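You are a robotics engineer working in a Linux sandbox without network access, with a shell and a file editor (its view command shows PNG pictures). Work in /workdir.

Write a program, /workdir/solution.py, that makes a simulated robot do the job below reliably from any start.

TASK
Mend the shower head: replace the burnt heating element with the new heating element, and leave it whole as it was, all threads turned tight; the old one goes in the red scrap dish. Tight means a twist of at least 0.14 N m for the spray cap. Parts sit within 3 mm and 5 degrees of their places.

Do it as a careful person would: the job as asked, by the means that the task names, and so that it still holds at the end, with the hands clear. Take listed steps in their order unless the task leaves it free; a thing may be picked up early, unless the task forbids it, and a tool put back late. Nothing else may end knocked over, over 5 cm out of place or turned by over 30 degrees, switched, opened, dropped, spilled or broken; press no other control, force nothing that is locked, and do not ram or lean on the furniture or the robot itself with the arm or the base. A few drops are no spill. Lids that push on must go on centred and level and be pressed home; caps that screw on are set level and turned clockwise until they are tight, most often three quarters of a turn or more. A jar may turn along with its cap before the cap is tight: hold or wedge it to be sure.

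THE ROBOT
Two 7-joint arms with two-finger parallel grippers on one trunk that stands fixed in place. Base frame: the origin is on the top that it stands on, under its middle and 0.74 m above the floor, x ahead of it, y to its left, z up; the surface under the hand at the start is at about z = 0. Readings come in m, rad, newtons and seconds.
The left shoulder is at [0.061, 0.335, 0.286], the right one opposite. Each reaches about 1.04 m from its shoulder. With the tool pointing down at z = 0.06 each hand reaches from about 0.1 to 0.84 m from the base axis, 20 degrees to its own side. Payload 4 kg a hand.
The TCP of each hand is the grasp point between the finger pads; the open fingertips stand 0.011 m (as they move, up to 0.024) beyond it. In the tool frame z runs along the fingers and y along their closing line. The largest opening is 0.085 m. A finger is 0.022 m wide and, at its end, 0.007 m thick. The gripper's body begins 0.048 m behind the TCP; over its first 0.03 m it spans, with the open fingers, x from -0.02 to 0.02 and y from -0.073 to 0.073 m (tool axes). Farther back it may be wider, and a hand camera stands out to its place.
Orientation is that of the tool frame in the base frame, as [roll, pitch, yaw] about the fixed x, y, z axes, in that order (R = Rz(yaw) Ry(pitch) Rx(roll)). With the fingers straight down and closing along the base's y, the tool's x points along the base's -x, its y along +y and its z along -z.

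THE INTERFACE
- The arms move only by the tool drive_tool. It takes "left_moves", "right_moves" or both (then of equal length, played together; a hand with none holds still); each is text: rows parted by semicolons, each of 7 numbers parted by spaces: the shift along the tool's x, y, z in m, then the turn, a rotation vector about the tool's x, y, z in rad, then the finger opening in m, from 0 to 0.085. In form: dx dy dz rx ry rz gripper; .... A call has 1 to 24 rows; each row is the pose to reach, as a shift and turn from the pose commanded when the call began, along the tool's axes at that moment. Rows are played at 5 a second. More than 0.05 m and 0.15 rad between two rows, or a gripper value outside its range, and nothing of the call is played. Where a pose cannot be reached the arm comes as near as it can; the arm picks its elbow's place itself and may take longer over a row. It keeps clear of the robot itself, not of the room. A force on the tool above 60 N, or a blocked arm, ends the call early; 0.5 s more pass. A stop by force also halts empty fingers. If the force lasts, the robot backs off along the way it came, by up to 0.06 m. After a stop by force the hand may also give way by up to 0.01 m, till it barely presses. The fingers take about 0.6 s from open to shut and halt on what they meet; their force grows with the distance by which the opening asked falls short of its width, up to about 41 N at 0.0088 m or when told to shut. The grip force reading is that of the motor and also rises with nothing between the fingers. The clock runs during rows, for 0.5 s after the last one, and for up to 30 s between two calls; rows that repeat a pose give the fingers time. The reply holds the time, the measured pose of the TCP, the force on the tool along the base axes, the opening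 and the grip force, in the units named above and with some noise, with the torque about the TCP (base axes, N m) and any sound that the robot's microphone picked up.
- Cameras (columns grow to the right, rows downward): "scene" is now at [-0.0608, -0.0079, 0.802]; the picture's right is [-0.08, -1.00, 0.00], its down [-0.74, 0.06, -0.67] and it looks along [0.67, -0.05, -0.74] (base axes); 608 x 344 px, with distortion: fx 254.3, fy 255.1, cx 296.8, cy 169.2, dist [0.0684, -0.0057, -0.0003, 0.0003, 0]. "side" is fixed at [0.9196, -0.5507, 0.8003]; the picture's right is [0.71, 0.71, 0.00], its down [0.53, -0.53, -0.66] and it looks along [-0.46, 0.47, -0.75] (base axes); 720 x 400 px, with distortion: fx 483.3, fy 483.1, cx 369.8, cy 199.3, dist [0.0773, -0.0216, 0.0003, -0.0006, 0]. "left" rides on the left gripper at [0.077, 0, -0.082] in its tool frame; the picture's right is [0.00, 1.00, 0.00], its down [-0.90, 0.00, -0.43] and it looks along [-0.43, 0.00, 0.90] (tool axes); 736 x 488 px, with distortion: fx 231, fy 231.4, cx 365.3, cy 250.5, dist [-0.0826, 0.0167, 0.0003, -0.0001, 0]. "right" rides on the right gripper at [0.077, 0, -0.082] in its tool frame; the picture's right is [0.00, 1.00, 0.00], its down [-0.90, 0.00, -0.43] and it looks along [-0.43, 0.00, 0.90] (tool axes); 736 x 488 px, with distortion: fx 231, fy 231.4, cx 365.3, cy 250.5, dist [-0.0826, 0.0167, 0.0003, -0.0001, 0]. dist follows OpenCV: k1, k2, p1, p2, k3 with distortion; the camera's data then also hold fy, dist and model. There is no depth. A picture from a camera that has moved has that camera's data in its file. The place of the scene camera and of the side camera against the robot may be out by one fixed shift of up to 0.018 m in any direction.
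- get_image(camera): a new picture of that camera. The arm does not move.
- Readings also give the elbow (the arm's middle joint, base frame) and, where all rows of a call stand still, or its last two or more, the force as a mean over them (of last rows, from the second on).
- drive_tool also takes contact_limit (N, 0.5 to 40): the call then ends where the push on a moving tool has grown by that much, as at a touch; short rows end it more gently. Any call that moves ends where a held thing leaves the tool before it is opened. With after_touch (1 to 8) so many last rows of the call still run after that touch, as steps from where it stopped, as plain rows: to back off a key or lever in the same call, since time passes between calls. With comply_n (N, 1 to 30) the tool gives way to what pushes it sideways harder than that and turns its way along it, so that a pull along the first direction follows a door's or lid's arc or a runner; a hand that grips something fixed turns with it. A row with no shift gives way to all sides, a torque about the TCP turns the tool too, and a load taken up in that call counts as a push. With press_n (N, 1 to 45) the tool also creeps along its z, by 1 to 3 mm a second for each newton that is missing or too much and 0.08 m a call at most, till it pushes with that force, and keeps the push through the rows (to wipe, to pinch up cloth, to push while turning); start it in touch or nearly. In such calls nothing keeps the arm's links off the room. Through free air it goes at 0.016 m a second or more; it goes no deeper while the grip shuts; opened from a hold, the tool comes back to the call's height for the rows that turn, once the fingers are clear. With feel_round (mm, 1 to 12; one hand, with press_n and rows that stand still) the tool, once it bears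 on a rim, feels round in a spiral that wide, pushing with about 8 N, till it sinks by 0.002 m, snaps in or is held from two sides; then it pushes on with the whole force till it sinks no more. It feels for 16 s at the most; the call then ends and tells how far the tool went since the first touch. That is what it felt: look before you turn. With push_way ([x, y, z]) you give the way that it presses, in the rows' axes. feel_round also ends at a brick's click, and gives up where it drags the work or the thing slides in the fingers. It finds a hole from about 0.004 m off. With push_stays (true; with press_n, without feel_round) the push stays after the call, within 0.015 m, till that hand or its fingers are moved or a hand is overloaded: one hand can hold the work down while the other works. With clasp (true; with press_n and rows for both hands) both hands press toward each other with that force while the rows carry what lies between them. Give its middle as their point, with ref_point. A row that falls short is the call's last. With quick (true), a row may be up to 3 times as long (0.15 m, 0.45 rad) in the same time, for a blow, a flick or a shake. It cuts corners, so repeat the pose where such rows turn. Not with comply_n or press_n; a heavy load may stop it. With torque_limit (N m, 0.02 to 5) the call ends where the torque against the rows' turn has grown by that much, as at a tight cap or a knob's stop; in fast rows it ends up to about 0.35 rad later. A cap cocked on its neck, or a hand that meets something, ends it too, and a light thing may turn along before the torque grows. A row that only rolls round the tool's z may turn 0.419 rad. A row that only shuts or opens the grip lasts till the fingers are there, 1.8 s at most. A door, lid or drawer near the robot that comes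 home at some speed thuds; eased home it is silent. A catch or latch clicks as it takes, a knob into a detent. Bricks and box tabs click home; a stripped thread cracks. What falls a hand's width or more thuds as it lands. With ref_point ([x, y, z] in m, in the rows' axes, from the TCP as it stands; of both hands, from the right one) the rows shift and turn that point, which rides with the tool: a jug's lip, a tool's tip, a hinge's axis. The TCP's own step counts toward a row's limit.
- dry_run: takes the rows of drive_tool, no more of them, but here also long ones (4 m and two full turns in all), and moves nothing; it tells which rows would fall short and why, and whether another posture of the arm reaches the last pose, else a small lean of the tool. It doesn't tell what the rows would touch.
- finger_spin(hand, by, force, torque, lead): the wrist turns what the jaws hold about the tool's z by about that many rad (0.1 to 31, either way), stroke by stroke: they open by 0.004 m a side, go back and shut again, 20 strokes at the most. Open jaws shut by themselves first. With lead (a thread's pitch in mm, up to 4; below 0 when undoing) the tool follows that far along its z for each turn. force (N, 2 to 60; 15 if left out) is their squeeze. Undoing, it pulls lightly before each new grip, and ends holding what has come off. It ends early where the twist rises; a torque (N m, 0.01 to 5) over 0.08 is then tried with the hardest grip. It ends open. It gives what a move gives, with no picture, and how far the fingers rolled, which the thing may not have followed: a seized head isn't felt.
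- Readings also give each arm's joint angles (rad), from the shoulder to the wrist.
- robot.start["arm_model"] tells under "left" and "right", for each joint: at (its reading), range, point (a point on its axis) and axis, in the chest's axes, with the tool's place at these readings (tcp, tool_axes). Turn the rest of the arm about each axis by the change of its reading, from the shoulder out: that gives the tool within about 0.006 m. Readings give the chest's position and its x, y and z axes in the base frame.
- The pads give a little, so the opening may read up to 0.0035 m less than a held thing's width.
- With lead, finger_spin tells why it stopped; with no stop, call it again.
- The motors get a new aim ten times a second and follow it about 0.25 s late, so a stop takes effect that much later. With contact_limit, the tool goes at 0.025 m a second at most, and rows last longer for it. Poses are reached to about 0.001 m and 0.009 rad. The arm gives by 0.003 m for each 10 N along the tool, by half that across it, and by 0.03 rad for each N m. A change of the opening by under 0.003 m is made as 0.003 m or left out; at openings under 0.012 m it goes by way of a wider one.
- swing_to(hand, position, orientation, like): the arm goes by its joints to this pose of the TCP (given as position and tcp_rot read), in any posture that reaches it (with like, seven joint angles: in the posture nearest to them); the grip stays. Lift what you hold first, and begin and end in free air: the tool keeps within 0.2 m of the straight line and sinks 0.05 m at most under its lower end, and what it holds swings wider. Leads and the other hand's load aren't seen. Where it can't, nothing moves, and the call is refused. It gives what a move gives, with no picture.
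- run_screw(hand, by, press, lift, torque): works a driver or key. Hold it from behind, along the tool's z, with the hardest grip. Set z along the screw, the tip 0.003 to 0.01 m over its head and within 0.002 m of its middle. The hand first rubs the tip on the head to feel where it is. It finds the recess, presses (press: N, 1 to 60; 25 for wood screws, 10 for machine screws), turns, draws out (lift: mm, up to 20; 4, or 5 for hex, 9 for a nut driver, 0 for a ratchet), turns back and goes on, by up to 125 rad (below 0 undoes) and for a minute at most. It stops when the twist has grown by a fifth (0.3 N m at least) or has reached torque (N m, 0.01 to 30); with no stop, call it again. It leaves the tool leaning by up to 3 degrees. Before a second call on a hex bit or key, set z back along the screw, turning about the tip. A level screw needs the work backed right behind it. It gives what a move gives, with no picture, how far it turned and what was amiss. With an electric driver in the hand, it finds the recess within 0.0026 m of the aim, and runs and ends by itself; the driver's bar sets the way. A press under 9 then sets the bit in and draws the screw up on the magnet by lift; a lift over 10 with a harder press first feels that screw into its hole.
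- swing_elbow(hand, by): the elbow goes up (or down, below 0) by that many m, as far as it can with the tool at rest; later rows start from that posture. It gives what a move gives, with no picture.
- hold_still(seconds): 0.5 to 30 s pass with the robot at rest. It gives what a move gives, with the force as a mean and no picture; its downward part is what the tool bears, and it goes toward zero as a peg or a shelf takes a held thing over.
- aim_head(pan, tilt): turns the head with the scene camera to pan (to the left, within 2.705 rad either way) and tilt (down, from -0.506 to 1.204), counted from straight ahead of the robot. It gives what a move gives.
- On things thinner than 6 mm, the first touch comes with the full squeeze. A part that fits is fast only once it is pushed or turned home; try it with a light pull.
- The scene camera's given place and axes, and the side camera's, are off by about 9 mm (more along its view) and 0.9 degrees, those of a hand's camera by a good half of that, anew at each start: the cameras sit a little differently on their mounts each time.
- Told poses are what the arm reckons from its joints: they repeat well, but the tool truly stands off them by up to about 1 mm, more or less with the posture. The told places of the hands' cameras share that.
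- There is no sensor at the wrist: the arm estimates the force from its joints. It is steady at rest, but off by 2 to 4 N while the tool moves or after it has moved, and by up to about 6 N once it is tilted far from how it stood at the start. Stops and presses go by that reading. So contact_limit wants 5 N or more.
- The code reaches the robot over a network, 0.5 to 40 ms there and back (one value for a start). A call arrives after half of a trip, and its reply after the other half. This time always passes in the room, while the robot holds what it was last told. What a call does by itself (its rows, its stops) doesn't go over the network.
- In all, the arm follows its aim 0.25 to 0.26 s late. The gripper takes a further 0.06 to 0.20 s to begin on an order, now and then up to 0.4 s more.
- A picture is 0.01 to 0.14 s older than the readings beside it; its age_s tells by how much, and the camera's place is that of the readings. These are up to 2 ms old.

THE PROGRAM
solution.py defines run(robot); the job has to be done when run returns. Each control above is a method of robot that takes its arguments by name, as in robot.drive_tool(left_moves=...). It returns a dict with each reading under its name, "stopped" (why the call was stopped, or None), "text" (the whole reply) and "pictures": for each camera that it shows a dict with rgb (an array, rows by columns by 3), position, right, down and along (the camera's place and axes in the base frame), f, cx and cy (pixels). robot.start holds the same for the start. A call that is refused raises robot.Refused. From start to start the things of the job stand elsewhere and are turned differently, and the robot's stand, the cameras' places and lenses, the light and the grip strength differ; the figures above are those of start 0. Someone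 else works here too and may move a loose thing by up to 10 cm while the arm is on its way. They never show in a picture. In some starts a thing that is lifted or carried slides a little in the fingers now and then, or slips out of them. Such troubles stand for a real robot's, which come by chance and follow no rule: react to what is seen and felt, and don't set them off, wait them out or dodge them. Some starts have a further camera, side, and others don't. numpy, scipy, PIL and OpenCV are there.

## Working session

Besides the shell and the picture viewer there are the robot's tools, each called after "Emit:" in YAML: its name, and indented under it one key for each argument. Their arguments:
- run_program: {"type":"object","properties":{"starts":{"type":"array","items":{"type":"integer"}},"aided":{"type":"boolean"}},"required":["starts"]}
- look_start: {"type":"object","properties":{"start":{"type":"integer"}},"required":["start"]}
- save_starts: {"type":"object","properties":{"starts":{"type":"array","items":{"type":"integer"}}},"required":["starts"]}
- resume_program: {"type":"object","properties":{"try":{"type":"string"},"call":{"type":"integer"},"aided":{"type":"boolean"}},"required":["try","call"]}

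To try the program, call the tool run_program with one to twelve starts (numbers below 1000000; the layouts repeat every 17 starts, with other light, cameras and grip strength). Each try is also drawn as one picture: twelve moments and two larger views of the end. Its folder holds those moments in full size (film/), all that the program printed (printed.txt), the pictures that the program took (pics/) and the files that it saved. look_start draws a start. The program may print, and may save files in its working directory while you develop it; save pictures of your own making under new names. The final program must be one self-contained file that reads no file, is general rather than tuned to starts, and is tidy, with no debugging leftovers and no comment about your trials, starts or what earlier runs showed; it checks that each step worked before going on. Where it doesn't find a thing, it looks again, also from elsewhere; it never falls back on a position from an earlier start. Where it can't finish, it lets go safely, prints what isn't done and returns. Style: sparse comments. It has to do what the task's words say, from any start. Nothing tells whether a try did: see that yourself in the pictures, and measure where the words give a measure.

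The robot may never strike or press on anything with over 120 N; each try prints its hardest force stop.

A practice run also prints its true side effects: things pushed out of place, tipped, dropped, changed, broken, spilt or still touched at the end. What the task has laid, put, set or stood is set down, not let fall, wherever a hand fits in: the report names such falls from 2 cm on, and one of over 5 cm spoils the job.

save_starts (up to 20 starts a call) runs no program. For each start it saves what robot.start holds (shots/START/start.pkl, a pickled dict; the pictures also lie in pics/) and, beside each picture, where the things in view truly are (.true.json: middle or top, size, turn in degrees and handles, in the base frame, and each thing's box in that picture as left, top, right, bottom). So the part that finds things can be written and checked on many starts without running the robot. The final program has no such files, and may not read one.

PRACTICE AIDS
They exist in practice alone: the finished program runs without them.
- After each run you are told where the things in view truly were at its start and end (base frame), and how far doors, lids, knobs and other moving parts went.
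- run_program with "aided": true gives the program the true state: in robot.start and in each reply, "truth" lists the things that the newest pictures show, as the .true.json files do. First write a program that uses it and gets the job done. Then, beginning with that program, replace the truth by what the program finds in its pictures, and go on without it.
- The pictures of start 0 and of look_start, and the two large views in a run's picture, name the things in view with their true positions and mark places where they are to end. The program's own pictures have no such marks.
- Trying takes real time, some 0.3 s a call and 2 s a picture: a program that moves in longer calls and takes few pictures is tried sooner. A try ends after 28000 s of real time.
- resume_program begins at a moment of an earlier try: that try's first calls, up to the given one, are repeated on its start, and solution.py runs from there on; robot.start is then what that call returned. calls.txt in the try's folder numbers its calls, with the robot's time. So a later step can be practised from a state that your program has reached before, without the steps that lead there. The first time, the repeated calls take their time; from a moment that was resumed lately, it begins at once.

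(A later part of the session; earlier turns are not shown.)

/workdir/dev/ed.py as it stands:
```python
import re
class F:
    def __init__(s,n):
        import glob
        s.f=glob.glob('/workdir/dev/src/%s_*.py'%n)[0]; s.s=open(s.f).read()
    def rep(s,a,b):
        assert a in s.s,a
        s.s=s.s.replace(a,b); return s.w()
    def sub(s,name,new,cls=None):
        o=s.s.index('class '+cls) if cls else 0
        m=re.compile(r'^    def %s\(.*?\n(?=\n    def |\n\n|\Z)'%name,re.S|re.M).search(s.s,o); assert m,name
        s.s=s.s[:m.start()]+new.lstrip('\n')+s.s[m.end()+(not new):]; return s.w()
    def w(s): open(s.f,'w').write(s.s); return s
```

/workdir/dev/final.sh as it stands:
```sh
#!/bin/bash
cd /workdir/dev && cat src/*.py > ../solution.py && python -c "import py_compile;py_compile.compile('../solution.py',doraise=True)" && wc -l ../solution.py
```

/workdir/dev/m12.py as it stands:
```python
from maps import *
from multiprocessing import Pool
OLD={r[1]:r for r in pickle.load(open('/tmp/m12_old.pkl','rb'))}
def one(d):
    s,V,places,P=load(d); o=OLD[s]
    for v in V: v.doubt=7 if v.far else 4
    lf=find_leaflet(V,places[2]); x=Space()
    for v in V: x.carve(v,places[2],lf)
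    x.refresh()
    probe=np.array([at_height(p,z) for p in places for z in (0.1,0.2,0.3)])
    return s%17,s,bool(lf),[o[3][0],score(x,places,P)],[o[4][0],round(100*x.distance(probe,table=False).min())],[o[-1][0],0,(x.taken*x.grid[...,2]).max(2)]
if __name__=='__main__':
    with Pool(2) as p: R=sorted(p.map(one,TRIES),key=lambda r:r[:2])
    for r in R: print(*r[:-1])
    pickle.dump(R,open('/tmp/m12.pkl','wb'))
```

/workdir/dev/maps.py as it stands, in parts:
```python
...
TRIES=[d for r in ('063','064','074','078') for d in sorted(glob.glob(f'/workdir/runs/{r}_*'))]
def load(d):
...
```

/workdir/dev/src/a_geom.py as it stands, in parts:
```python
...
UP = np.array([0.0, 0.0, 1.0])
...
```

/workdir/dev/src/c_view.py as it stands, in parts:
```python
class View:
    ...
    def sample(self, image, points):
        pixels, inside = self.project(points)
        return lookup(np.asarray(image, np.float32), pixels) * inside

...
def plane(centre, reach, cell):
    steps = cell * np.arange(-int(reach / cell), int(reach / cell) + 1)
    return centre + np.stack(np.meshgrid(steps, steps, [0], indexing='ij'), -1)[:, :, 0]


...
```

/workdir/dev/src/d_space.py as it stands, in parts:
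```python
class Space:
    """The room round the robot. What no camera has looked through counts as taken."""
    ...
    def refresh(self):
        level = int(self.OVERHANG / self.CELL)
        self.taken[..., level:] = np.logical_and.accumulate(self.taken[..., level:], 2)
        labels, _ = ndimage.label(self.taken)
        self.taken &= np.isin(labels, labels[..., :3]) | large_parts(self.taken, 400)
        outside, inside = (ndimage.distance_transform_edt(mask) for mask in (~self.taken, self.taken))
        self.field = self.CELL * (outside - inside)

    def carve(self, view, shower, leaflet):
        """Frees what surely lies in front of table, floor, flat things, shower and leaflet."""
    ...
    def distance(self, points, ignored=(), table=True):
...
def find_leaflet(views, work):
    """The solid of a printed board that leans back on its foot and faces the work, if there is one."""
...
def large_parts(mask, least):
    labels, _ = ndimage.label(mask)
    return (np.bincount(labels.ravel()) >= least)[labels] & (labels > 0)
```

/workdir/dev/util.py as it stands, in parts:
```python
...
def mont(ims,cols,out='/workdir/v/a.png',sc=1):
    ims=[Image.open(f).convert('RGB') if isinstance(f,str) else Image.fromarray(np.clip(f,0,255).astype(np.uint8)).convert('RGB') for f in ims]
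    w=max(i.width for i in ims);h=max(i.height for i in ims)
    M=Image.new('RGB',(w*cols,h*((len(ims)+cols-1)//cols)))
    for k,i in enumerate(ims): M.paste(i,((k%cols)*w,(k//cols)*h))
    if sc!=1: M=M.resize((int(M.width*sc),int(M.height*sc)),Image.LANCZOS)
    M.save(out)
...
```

View /workdir/v/a.png

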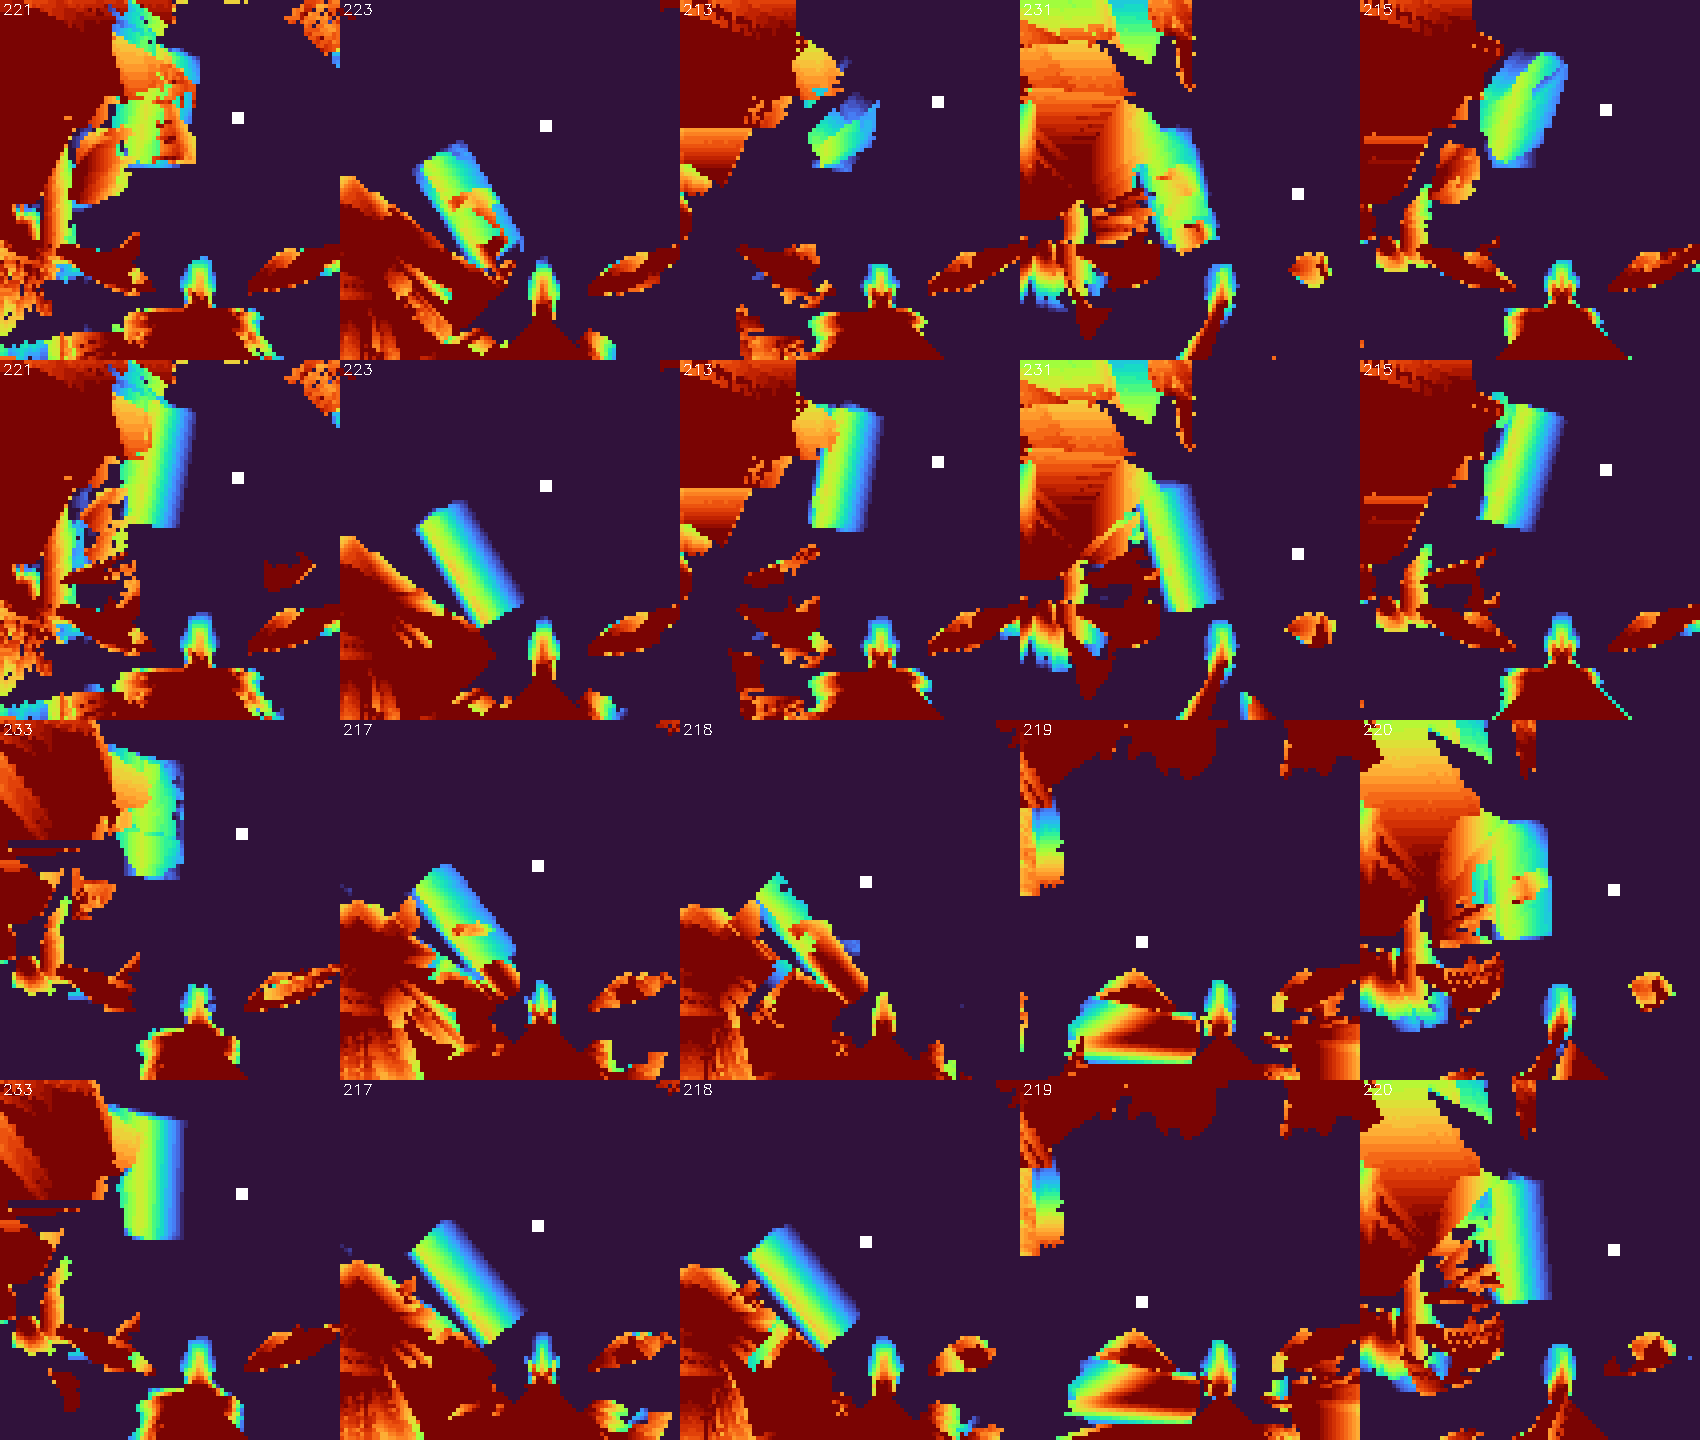

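```bash
cd /workdir/dev; python - <<'E'
from ed import *
F('d').rep("large_parts(self.taken, 400)","large_parts(self.taken, 2000)")
E
cat > m14.py <<'E'
from maps import *
from multiprocessing import Pool
def one(d):
    s,V,places,P=load(d)
    for v in V: v.doubt=7 if v.far else 4
    lf=find_leaflet(V,places[2]); x=Space()
    for v in V: x.carve(v,places[2],lf)
    x.refresh()
    g=plane(np.array([0.4,0.45,0.33]),0.6,0.005)
    col=np.array([np.where(v.sample(v.clear,g)[...,None]>.99,np.dstack([v.sample(v.rgb[...,i],g) for i in range(3)])*np.exp(4.9-v.lit),np.nan) for v in V])
    med=np.nan_to_num(np.nanpercentile(col[:,::2,::2],75,axis=0)); med=cv2.resize(med,g.shape[:2])
    f=x.distance(g-0.01*UP,table=False); edge=(f<0.005)&~ndimage.binary_erosion(f<0.005); med[edge]=(255,0,0); med[f<0.005,2]+=50
    im=cv2.resize(med[::-1,::-1].clip(0,255).astype(np.uint8),(300,300)); cv2.putText(im,str(s),(2,14),0,0.5,(255,255,0))
    return s%17,im
if __name__=='__main__':
    seen={}
    for d in TRIES: seen.setdefault(int(d.split('start')[1])%17,[]).append(d)
    with Pool(2) as p: R=sorted(p.map(one,[d for l in seen for d in seen[l][-(2 if l in (2,3,5,13,14,12,9) else 1):]]),key=lambda r:r[0])
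    mont([r[1] for r in R],6)
E
time python m14.py 2>/dev/null
```

```text
real	1m4.990s
user	2m1.451s
sys	0m2.758s
```

View /workdir/v/a.png

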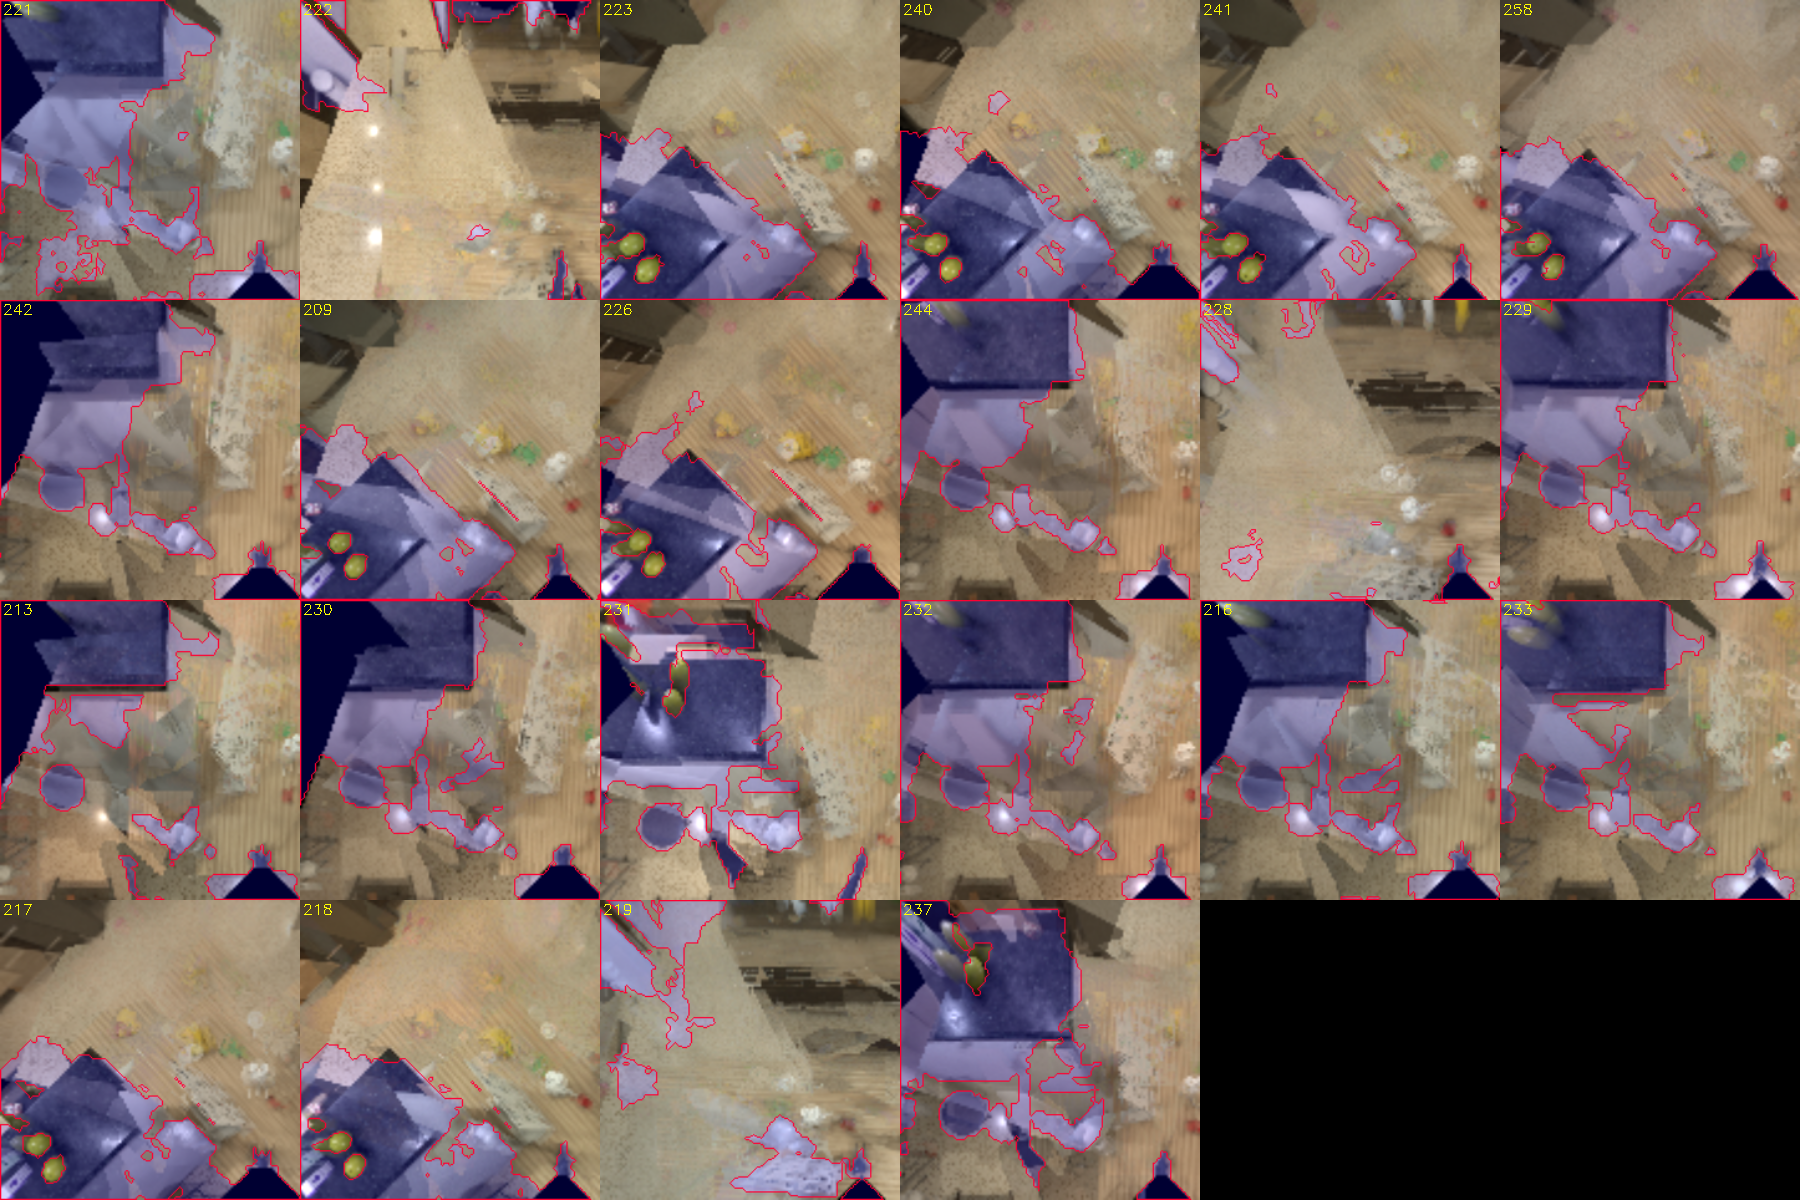

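```bash
cd /workdir/dev; cat > m15.py <<'E'
from maps import *
import sys
ims=[]
for d in TRIES:
    if d.split('start')[1] not in sys.argv[1:]: continue
    s,V,places,P=load(d)
    for v in V: v.doubt=7 if v.far else 4
    lf=find_leaflet(V,places[2]); x=Space(); got=[]
    def free(view,backdrop,cells):
        backdrop = large_parts(cv2.morphologyEx(backdrop, cv2.MORPH_CLOSE, np.ones((3, 3))), 2500) * view.clear
        got.append(cv2.distanceTransform(backdrop.astype(np.uint8), cv2.DIST_L2, 3) > view.doubt)
    x.free=free
    for k in (0,1,5):
        v=V[k]; x.carve(v,places[2],lf); im=v.rgb.copy(); im[got[-1],2]+=90; im[got[-2]&~got[-1],0]+=90; ims.append(cv2.resize(im,(660,438)))
mont(ims,3)
E
python m15.py 217 218 226
```

```text
(no output)
```

View /workdir/v/a.png

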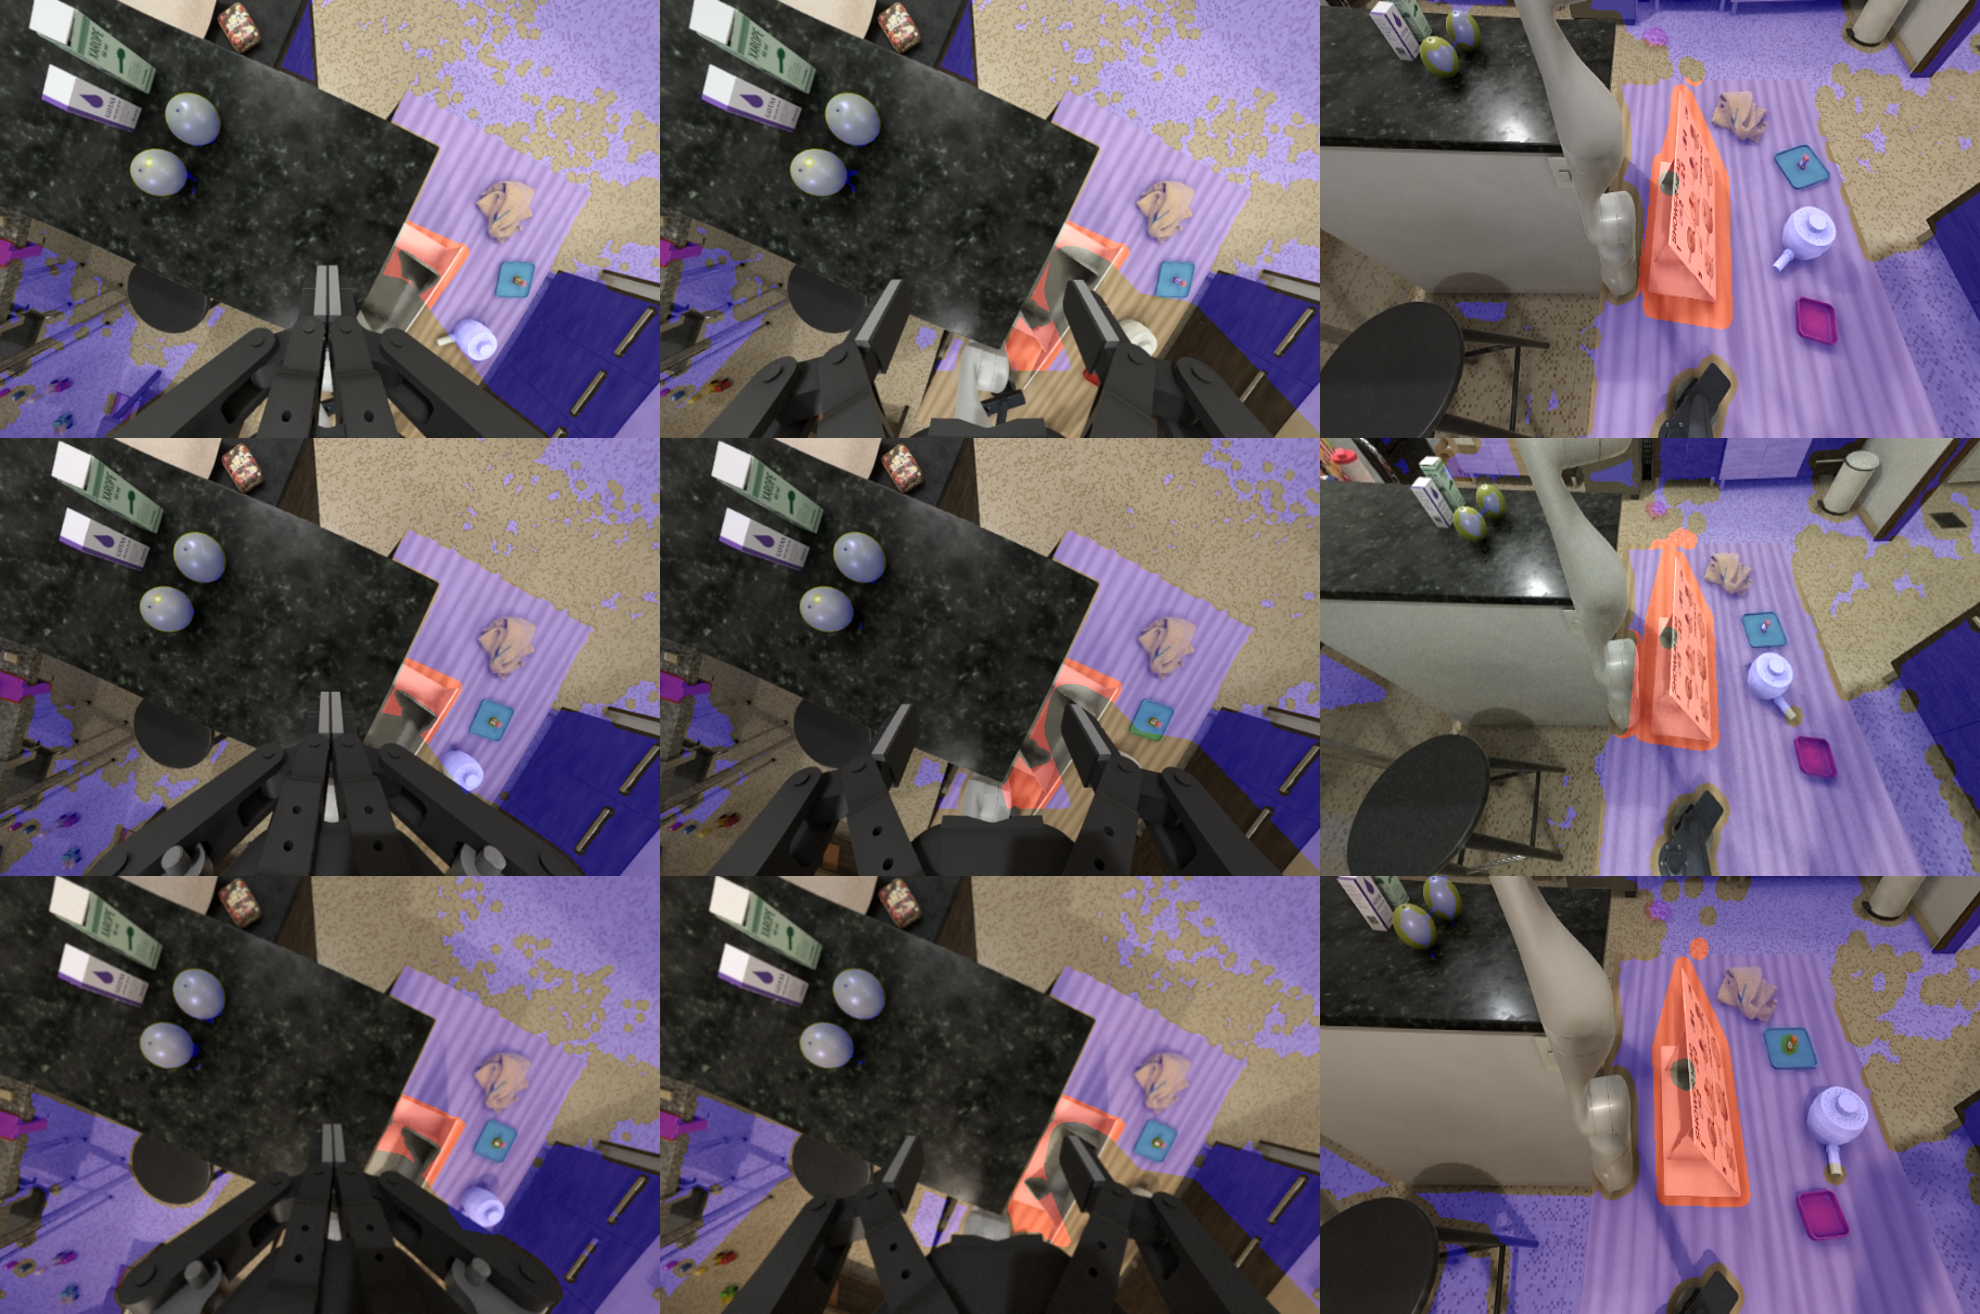

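```bash
cd /workdir/dev; ./final.sh; python unused.py; awk 'length>120' ../solution.py; cat smoke.py; cat ends.py; python ends.py 78
```

```text
1895 ../solution.py
unused ['_', 'run']
span {'rotation'}
span {'rotation'}
import pickle,runpy,sys,numpy as np
S,L=pickle.load(open(f'/workdir/runs/{sys.argv[1]}/log.pkl','rb'))
def nums(a):
    out=[]
    for k in sorted(a):
        v=a[k]
        if isinstance(v,str):
            if 'moves' in k: out+=[float(x) for x in v.replace(';',' ').split()]
        else: out+=list(np.ravel(v))
    return np.array(out,float)
class Robot:
    class Refused(Exception): pass
    start=S;k=0
    def __getattr__(s,n):
        def f(**a):
            e=L[Robot.k];Robot.k+=1
            x,y=nums(a),nums(e['args'])
            if n!=e['control'] or x.shape!=y.shape or (len(x) and abs(x-y).max()>1e-4):
                print('DIVERGES at',Robot.k,n,e['control'],e['who']);raise SystemExit
            return {k:v for k,v in e.items() if k!='truth'}
        return f
runpy.run_path('/workdir/solution.py')['run'](Robot());print('same',Robot.k,len(L))
from util import *
import sys
ims=[]
for d in sorted(glob.glob('/workdir/runs/%03d_*'%int(sys.argv[1]))):
    f=sorted(glob.glob(d+'/film/*.png'))
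    e=next(g for g in f if int(g.split('_')[-1][:-5])>=45)
    a,b=(np.array(Image.open(g).convert('L'))[20:380] for g in (e,f[-1]))
    a=cv2.resize(np.dstack([a,b,b]),(320,180),interpolation=cv2.INTER_AREA)
    cv2.putText(a,d[-3:],(2,14),0,.5,(255,255,0),1);ims.append(a)
for s in sys.argv[2:]:
    a=np.array(Image.open('/workdir/runs/%03d_start%s/film.png'%(int(sys.argv[1]),s)).convert('RGB'))[600:]
    ims+=[cv2.resize(x,(320,180),interpolation=cv2.INTER_AREA) for x in (a[:,:640],a[:,640:])]
mont(ims,4)
```

View /workdir/v/a.png

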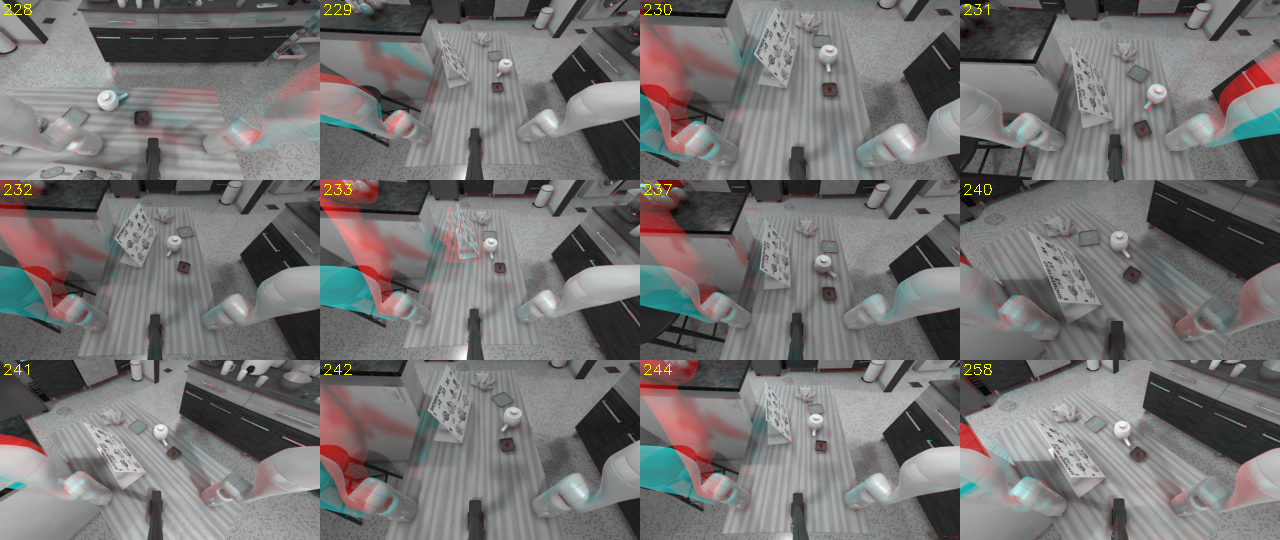

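```bash
cd /workdir/dev; ls ../runs/*/log.pkl | tail -8; f=$(ls ../runs/07[1-3]*/log.pkl | head -1); time python smoke.py $(basename $(dirname $f)); cp -r src src_082; cp ../solution.py solution_082.py
```

```text
../runs/059_start191/log.pkl
../runs/060_start191/log.pkl
../runs/061_start191/log.pkl
../runs/062_start195/log.pkl
../runs/077_start190/log.pkl
../runs/077_start207/log.pkl
../runs/077_start224/log.pkl
../runs/081_start233/log.pklls: cannot access '../runs/07[1-3]*/log.pkl': No such file or directory
dirname: missing operand
Try 'dirname --help' for more information.
basename: missing operand
Try 'basename --help' for more information.
Traceback (most recent call last):
  File "/workdir/dev/smoke.py", line 2, in <module>
    S,L=pickle.load(open(f'/workdir/runs/{sys.argv[1]}/log.pkl','rb'))
                                          ~~~~~~~~^^^
IndexError: list index out of range

real	0m0.078s
user	0m0.119s
sys	0m0.010s
```

```bash
cd /workdir/dev; for t in 077_start190 077_start224; do timeout 250 python smoke.py $t; done
```

```text
DIVERGES at 156 swing_to swing_to ['remove', 'park', 'set_down', 'go', 'swing', 'order']
DIVERGES at 142 swing_to swing_to ['remove', 'unscrew', 'screw', 'seize_cap', 'approach', 'go', 'swing', 'order']
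```

Emit:
run_program:
  starts: [260,261,262,263,264,265,266,267,268,269,270,271]

```text
start 260: the program ran to its end; ended at 716 s after 456 calls; force stops 0; side effects: none; picture: runs/082_start260/film.png
truly, at the start (base frame, m): shower body middle [0.539, -0.006, 0.033], turned 37.0 degrees; new heating element middle [0.694, 0.209, 0.026], turned 47.0 degrees; spray cap middle [0.557, 0.008, 0.084], turned 37.0 degrees; shower scrap top [0.354, -0.084, 0.004], turned 54.0 degrees; shower leaflet middle [0.328, 0.284, 0.133], turned 46.0 degrees; red scrap dish middle [0.354, -0.084, 0.013], turned 54.0 degrees; small green tray middle [0.694, 0.209, 0.006], turned 47.0 degrees
truly, at the end (base frame, m): shower body middle [0.539, -0.006, 0.033], turned 37.0 degrees; new heating element middle [0.557, 0.008, 0.058], turned 37.0 degrees; spray cap middle [0.557, 0.008, 0.084], turned 37.0 degrees; burnt heating element middle [0.354, -0.085, 0.026], turned 68.0 degrees; shower scrap top [0.354, -0.083, 0.004], turned 54.0 degrees; guava middle [0.061, 0.859, 0.395], turned -45.0 degrees; guava middle [-0.019, 0.811, 0.395], turned -45.0 degrees; medicine box middle [-0.055, 0.928, 0.404], turned 43.0 degrees; syrup box middle [-0.008, 0.973, 0.409], turned 47.0 degrees
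truly, parts that move: syrup box flap turns from 0 (shut) to 150 (open) degrees: 4 at the start, 4 to 4 on the way, 4 at the end
The new element is in, the shower head is shut tight and the burnt element is in the dish.

start 261: the program ran to its end; ended at 656 s after 438 calls; force stops 0; side effects: none; picture: runs/082_start261/film.png
truly, at the start (base frame, m): shower body middle [0.639, -0.152, 0.033], turned -9.0 degrees; new heating element middle [0.88, -0.184, 0.026], turned 11.0 degrees; spray cap middle [0.661, -0.156, 0.084], turned -9.0 degrees; shower scrap top [0.446, -0.186, 0.004], turned -6.0 degrees; shower leaflet middle [0.682, 0.169, 0.133], turned 8.0 degrees; red scrap dish middle [0.446, -0.186, 0.013], turned -6.0 degrees
truly, at the end (base frame, m): shower body middle [0.64, -0.152, 0.033], turned -9.0 degrees; new heating element middle [0.662, -0.155, 0.058], turned -9.0 degrees; spray cap middle [0.662, -0.155, 0.084], turned -13.0 degrees; burnt heating element middle [0.448, -0.185, 0.026], turned 45.0 degrees; shower scrap top [0.446, -0.186, 0.004], turned -6.0 degrees
truly, parts that move: kitchen light switch slides from 0 (shut) to 4 (open) mm: -0 at the start, -0 to -0 on the way, -0 at the end
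The new element is in, the shower head is shut tight and the burnt element is in the dish.

start 262: the program ran to its end; ended at 645 s after 418 calls; force stops 0; side effects: none; picture: runs/082_start262/film.png
truly, at the start (base frame, m): shower body middle [0.325, 0.27, 0.033], turned 123.0 degrees; new heating element middle [0.203, 0.498, 0.026], turned 64.0 degrees; spray cap middle [0.312, 0.289, 0.084], turned 123.0 degrees; shower scrap top [0.207, 0.074, 0.004], turned 93.0 degrees; small green tray middle [0.203, 0.498, 0.006], turned 64.0 degrees; red scrap dish middle [0.207, 0.074, 0.013], turned 93.0 degrees
truly, at the end (base frame, m): shower body middle [0.318, 0.27, 0.033], turned 113.0 degrees; new heating element middle [0.309, 0.291, 0.058], turned 113.0 degrees; spray cap middle [0.309, 0.291, 0.084], turned 112.0 degrees; burnt heating element middle [0.209, 0.076, 0.026], turned 45.0 degrees; shower scrap top [0.207, 0.074, 0.004], turned 93.0 degrees
The new element is in, the shower head is shut tight and the burnt element is in the dish.

start 263: the program ran to its end; ended at 659 s after 441 calls; force stops 0; side effects: none; picture: runs/082_start263/film.png
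truly, at the start (base frame, m): shower body middle [0.616, -0.266, 0.033], turned -40.0 degrees; new heating element middle [0.829, -0.216, 0.026], turned 9.0 degrees; spray cap middle [0.634, -0.281, 0.084], turned -40.0 degrees; shower scrap top [0.426, -0.194, 0.004], turned 4.0 degrees; red scrap dish middle [0.426, -0.194, 0.013], turned 4.0 degrees; shower leaflet middle [0.654, 0.193, 0.133], turned 18.0 degrees
truly, at the end (base frame, m): shower body middle [0.617, -0.266, 0.033], turned -40.0 degrees; new heating element middle [0.634, -0.281, 0.058], turned -40.0 degrees; spray cap middle [0.634, -0.281, 0.084], turned -42.0 degrees; burnt heating element middle [0.427, -0.196, 0.026], turned -45.0 degrees; shower scrap top [0.426, -0.194, 0.004], turned 4.0 degrees
truly, parts that move: kitchen light switch slides from 0 (shut) to 4 (open) mm: -0 at the start, -0 to -0 on the way, -0 at the end
The new element is in, the shower head is shut tight and the burnt element is in the dish.

start 264: the program ran to its end; ended at 666 s after 451 calls; force stops 0; side effects: none; picture: runs/082_start264/film.png
truly, at the start (base frame, m): shower body middle [0.663, -0.21, 0.033], turned 1.0 degrees; new heating element middle [0.879, -0.189, 0.026], turned -7.0 degrees; spray cap middle [0.685, -0.21, 0.084], turned 1.0 degrees; shower scrap top [0.427, -0.2, 0.004], turned 3.0 degrees; red scrap dish middle [0.427, -0.2, 0.013], turned 3.0 degrees; shower leaflet middle [0.661, 0.126, 0.133], turned -10.0 degrees
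truly, at the end (base frame, m): shower body middle [0.663, -0.21, 0.033], turned 1.0 degrees; new heating element middle [0.686, -0.21, 0.058], turned 0.0 degrees; spray cap middle [0.686, -0.21, 0.084], turned 0.0 degrees; burnt heating element middle [0.426, -0.201, 0.026], turned 67.0 degrees; shower scrap top [0.427, -0.2, 0.004], turned 3.0 degrees
truly, parts that move: kitchen light switch slides from 0 (shut) to 4 (open) mm: -0 at the start, -0 to -0 on the way, -0 at the end
The new element is in, the shower head is shut tight and the burnt element is in the dish.

start 265: the program ran to its end; ended at 594 s after 372 calls; force stops 0; side effects: none; picture: runs/082_start265/film.png
truly, at the start (base frame, m): shower body middle [0.319, -0.266, 0.033], turned -30.0 degrees; new heating element middle [0.558, -0.183, 0.026], turned -34.0 degrees; spray cap middle [0.338, -0.278, 0.084], turned -30.0 degrees; shower scrap top [0.124, -0.164, 0.004], turned 18.0 degrees; shower leaflet middle [0.356, 0.159, 0.133], turned 16.0 degrees; small green tray middle [0.558, -0.183, 0.006], turned -34.0 degrees
truly, at the end (base frame, m): shower body middle [0.317, -0.262, 0.033], turned -40.0 degrees; new heating element middle [0.334, -0.277, 0.058], turned -40.0 degrees; spray cap middle [0.334, -0.277, 0.084], turned -42.0 degrees; burnt heating element middle [0.124, -0.164, 0.026], turned 67.0 degrees; shower scrap top [0.124, -0.164, 0.004], turned 18.0 degrees; guava middle [0.511, 0.737, 0.395], turned -90.0 degrees
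truly, parts that move: kitchen light switch slides from 0 (shut) to 4 (open) mm: -0 at the start, -0 to -0 on the way, -0 at the end
The new element is in, the shower head is shut tight and the burnt element is in the dish.

start 266: the program ran to its end; ended at 678 s after 462 calls; force stops 0; side effects: none; picture: runs/082_start266/film.png
truly, at the start (base frame, m): shower body middle [0.636, -0.151, 0.033], turned -29.0 degrees; new heating element middle [0.855, -0.295, 0.026], turned 15.0 degrees; spray cap middle [0.656, -0.162, 0.084], turned -29.0 degrees; shower scrap top [0.442, -0.223, 0.004], turned -21.0 degrees; red scrap dish middle [0.442, -0.223, 0.013], turned -21.0 degrees; shower leaflet middle [0.669, 0.138, 0.133], turned -17.0 degrees
truly, at the end (base frame, m): shower body middle [0.636, -0.151, 0.033], turned -29.0 degrees; new heating element middle [0.656, -0.162, 0.058], turned -29.0 degrees; spray cap middle [0.656, -0.162, 0.084], turned -30.0 degrees; burnt heating element middle [0.443, -0.224, 0.026], turned -45.0 degrees; shower scrap top [0.442, -0.223, 0.004], turned -21.0 degrees
truly, parts that move: kitchen light switch slides from 0 (shut) to 4 (open) mm: -0 at the start, -0 to -0 on the way, -0 at the end
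The new element is in, the shower head is shut tight and the burnt element is in the dish.

start 267: the program ran to its end; ended at 659 s after 447 calls; force stops 0; side effects: none; picture: runs/082_start267/film.png
truly, at the start (base frame, m): shower body middle [0.616, -0.155, 0.033], turned 5.0 degrees; new heating element middle [0.816, -0.164, 0.026], turned -4.0 degrees; spray cap middle [0.639, -0.153, 0.084], turned 5.0 degrees; shower scrap top [0.422, -0.22, 0.004], turned -1.0 degrees; red scrap dish middle [0.422, -0.22, 0.013], turned -1.0 degrees; shower leaflet middle [0.695, 0.164, 0.133], turned -2.0 degrees
truly, at the end (base frame, m): shower body middle [0.617, -0.159, 0.033], turned 16.0 degrees; new heating element middle [0.639, -0.153, 0.058], turned 16.0 degrees; spray cap middle [0.639, -0.153, 0.084], turned 12.0 degrees; burnt heating element middle [0.424, -0.219, 0.026], turned 23.0 degrees; shower scrap top [0.422, -0.22, 0.004], turned -1.0 degrees
truly, parts that move: kitchen light switch slides from 0 (shut) to 4 (open) mm: -0 at the start, -0 to -0 on the way, -0 at the end
The new element is in, the shower head is shut tight and the burnt element is in the dish.

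start 268: the program ran to its end; ended at 630 s after 424 calls; force stops 0; side effects: none; picture: runs/082_start268/film.png
truly, at the start (base frame, m): shower body middle [0.497, 0.022, 0.033], turned -4.0 degrees; new heating element middle [0.751, 0.151, 0.026], turned 65.0 degrees; spray cap middle [0.52, 0.02, 0.084], turned -4.0 degrees; shower scrap top [0.363, -0.109, 0.004], turned 33.0 degrees; shower leaflet middle [0.313, 0.304, 0.133], turned 39.0 degrees; red scrap dish middle [0.363, -0.109, 0.013], turned 33.0 degrees
truly, at the end (base frame, m): shower body middle [0.497, 0.022, 0.033], turned -4.0 degrees; new heating element middle [0.52, 0.021, 0.058], turned -4.0 degrees; spray cap middle [0.52, 0.021, 0.084], turned -6.0 degrees; burnt heating element middle [0.365, -0.109, 0.026], turned 0.0 degrees; shower scrap top [0.363, -0.109, 0.004], turned 33.0 degrees
truly, parts that move: syrup box flap turns from 0 (shut) to 150 (open) degrees: 4 at the start, 4 to 4 on the way, 4 at the end
The new element is in, the shower head is shut tight and the burnt element is in the dish.

start 269: the program ran to its end; ended at 628 s after 422 calls; force stops 0; side effects: none; picture: runs/082_start269/film.png
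truly, at the start (base frame, m): shower body middle [0.463, 0.042, 0.033], turned 75.0 degrees; new heating element middle [0.65, 0.172, 0.026], turned 50.0 degrees; spray cap middle [0.469, 0.063, 0.084], turned 75.0 degrees; shower scrap top [0.389, -0.146, 0.004], turned 41.0 degrees; shower leaflet middle [0.3, 0.291, 0.133], turned 40.0 degrees; red scrap dish middle [0.389, -0.146, 0.013], turned 41.0 degrees; small green tray middle [0.65, 0.172, 0.006], turned 50.0 degrees
truly, at the end (base frame, m): shower body middle [0.455, 0.046, 0.033], turned 72.0 degrees; new heating element middle [0.462, 0.068, 0.058], turned 71.0 degrees; spray cap middle [0.462, 0.068, 0.084], turned 69.0 degrees; burnt heating element middle [0.391, -0.145, 0.026], turned 45.0 degrees; shower scrap top [0.389, -0.146, 0.004], turned 41.0 degrees; guava middle [-0.018, 0.811, 0.395], turned -45.0 degrees
truly, parts that move: syrup box flap turns from 0 (shut) to 150 (open) degrees: 4 at the start, 4 to 4 on the way, 4 at the end; kitchen light switch slides from 0 (shut) to 4 (open) mm: -0 at the start, -0 to -0 on the way, -0 at the end
Trouble: something lies under the baffle disc.
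The new element is in, the shower head is shut tight and the burnt element is in the dish.

start 270: the program ran to its end; ended at 797 s after 507 calls; force stops 0; side effects: none; picture: runs/082_start270/film.png
truly, at the start (base frame, m): shower body middle [0.25, 0.281, 0.033], turned 103.0 degrees; new heating element middle [0.328, 0.535, 0.026], turned 69.0 degrees; spray cap middle [0.245, 0.303, 0.084], turned 103.0 degrees; shower scrap top [0.212, 0.086, 0.004], turned 83.0 degrees; small green tray middle [0.328, 0.535, 0.006], turned 69.0 degrees; red scrap dish middle [0.212, 0.086, 0.013], turned 83.0 degrees
truly, at the end (base frame, m): shower body middle [0.251, 0.281, 0.033], turned 104.0 degrees; new heating element middle [0.245, 0.303, 0.058], turned 104.0 degrees; spray cap middle [0.245, 0.303, 0.084], turned 95.0 degrees; burnt heating element middle [0.21, 0.088, 0.026], turned 135.0 degrees; shower scrap top [0.212, 0.086, 0.004], turned 83.0 degrees
Trouble: the spray cap slipped out.
The new element is in, the shower head is shut tight and the burnt element is in the dish.

start 271: the program ran to its end; ended at 626 s after 406 calls; force stops 0; side effects: none; picture: runs/082_start271/film.png
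truly, at the start (base frame, m): shower body middle [0.426, -0.212, 0.033], turned 49.0 degrees; new heating element middle [0.662, -0.285, 0.026], turned -3.0 degrees; spray cap middle [0.441, -0.195, 0.084], turned 49.0 degrees; shower scrap top [0.22, -0.218, 0.004], turned -1.0 degrees; shower leaflet middle [0.468, 0.157, 0.133], turned 4.0 degrees; small green tray middle [0.662, -0.285, 0.006], turned -3.0 degrees; red scrap dish middle [0.22, -0.218, 0.013], turned -1.0 degrees; yellow t-shirt middle [0.9, -0.088, 0.022], its own corners (two of the hem, then the upper outer ends) [[0.923, -0.139, 0.003], [0.894, -0.084, 0.002], [0.962, -0.056, 0.001], [0.785, -0.132, 0.002]], the middle of its top edge [0.865, -0.043, 0.002], 22% lying open
truly, at the end (base frame, m): shower body middle [0.42, -0.206, 0.033], turned 40.0 degrees; new heating element middle [0.437, -0.191, 0.058], turned 40.0 degrees; spray cap middle [0.437, -0.191, 0.084], turned 37.0 degrees; burnt heating element middle [0.22, -0.22, 0.026], turned 68.0 degrees; shower scrap top [0.22, -0.218, 0.004], turned -1.0 degrees
truly, parts that move: kitchen light switch slides from 0 (shut) to 4 (open) mm: -0 at the start, -0 to -0 on the way, -0 at the end
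The new element is in, the shower head is shut tight and the burnt element is in the dish.
```

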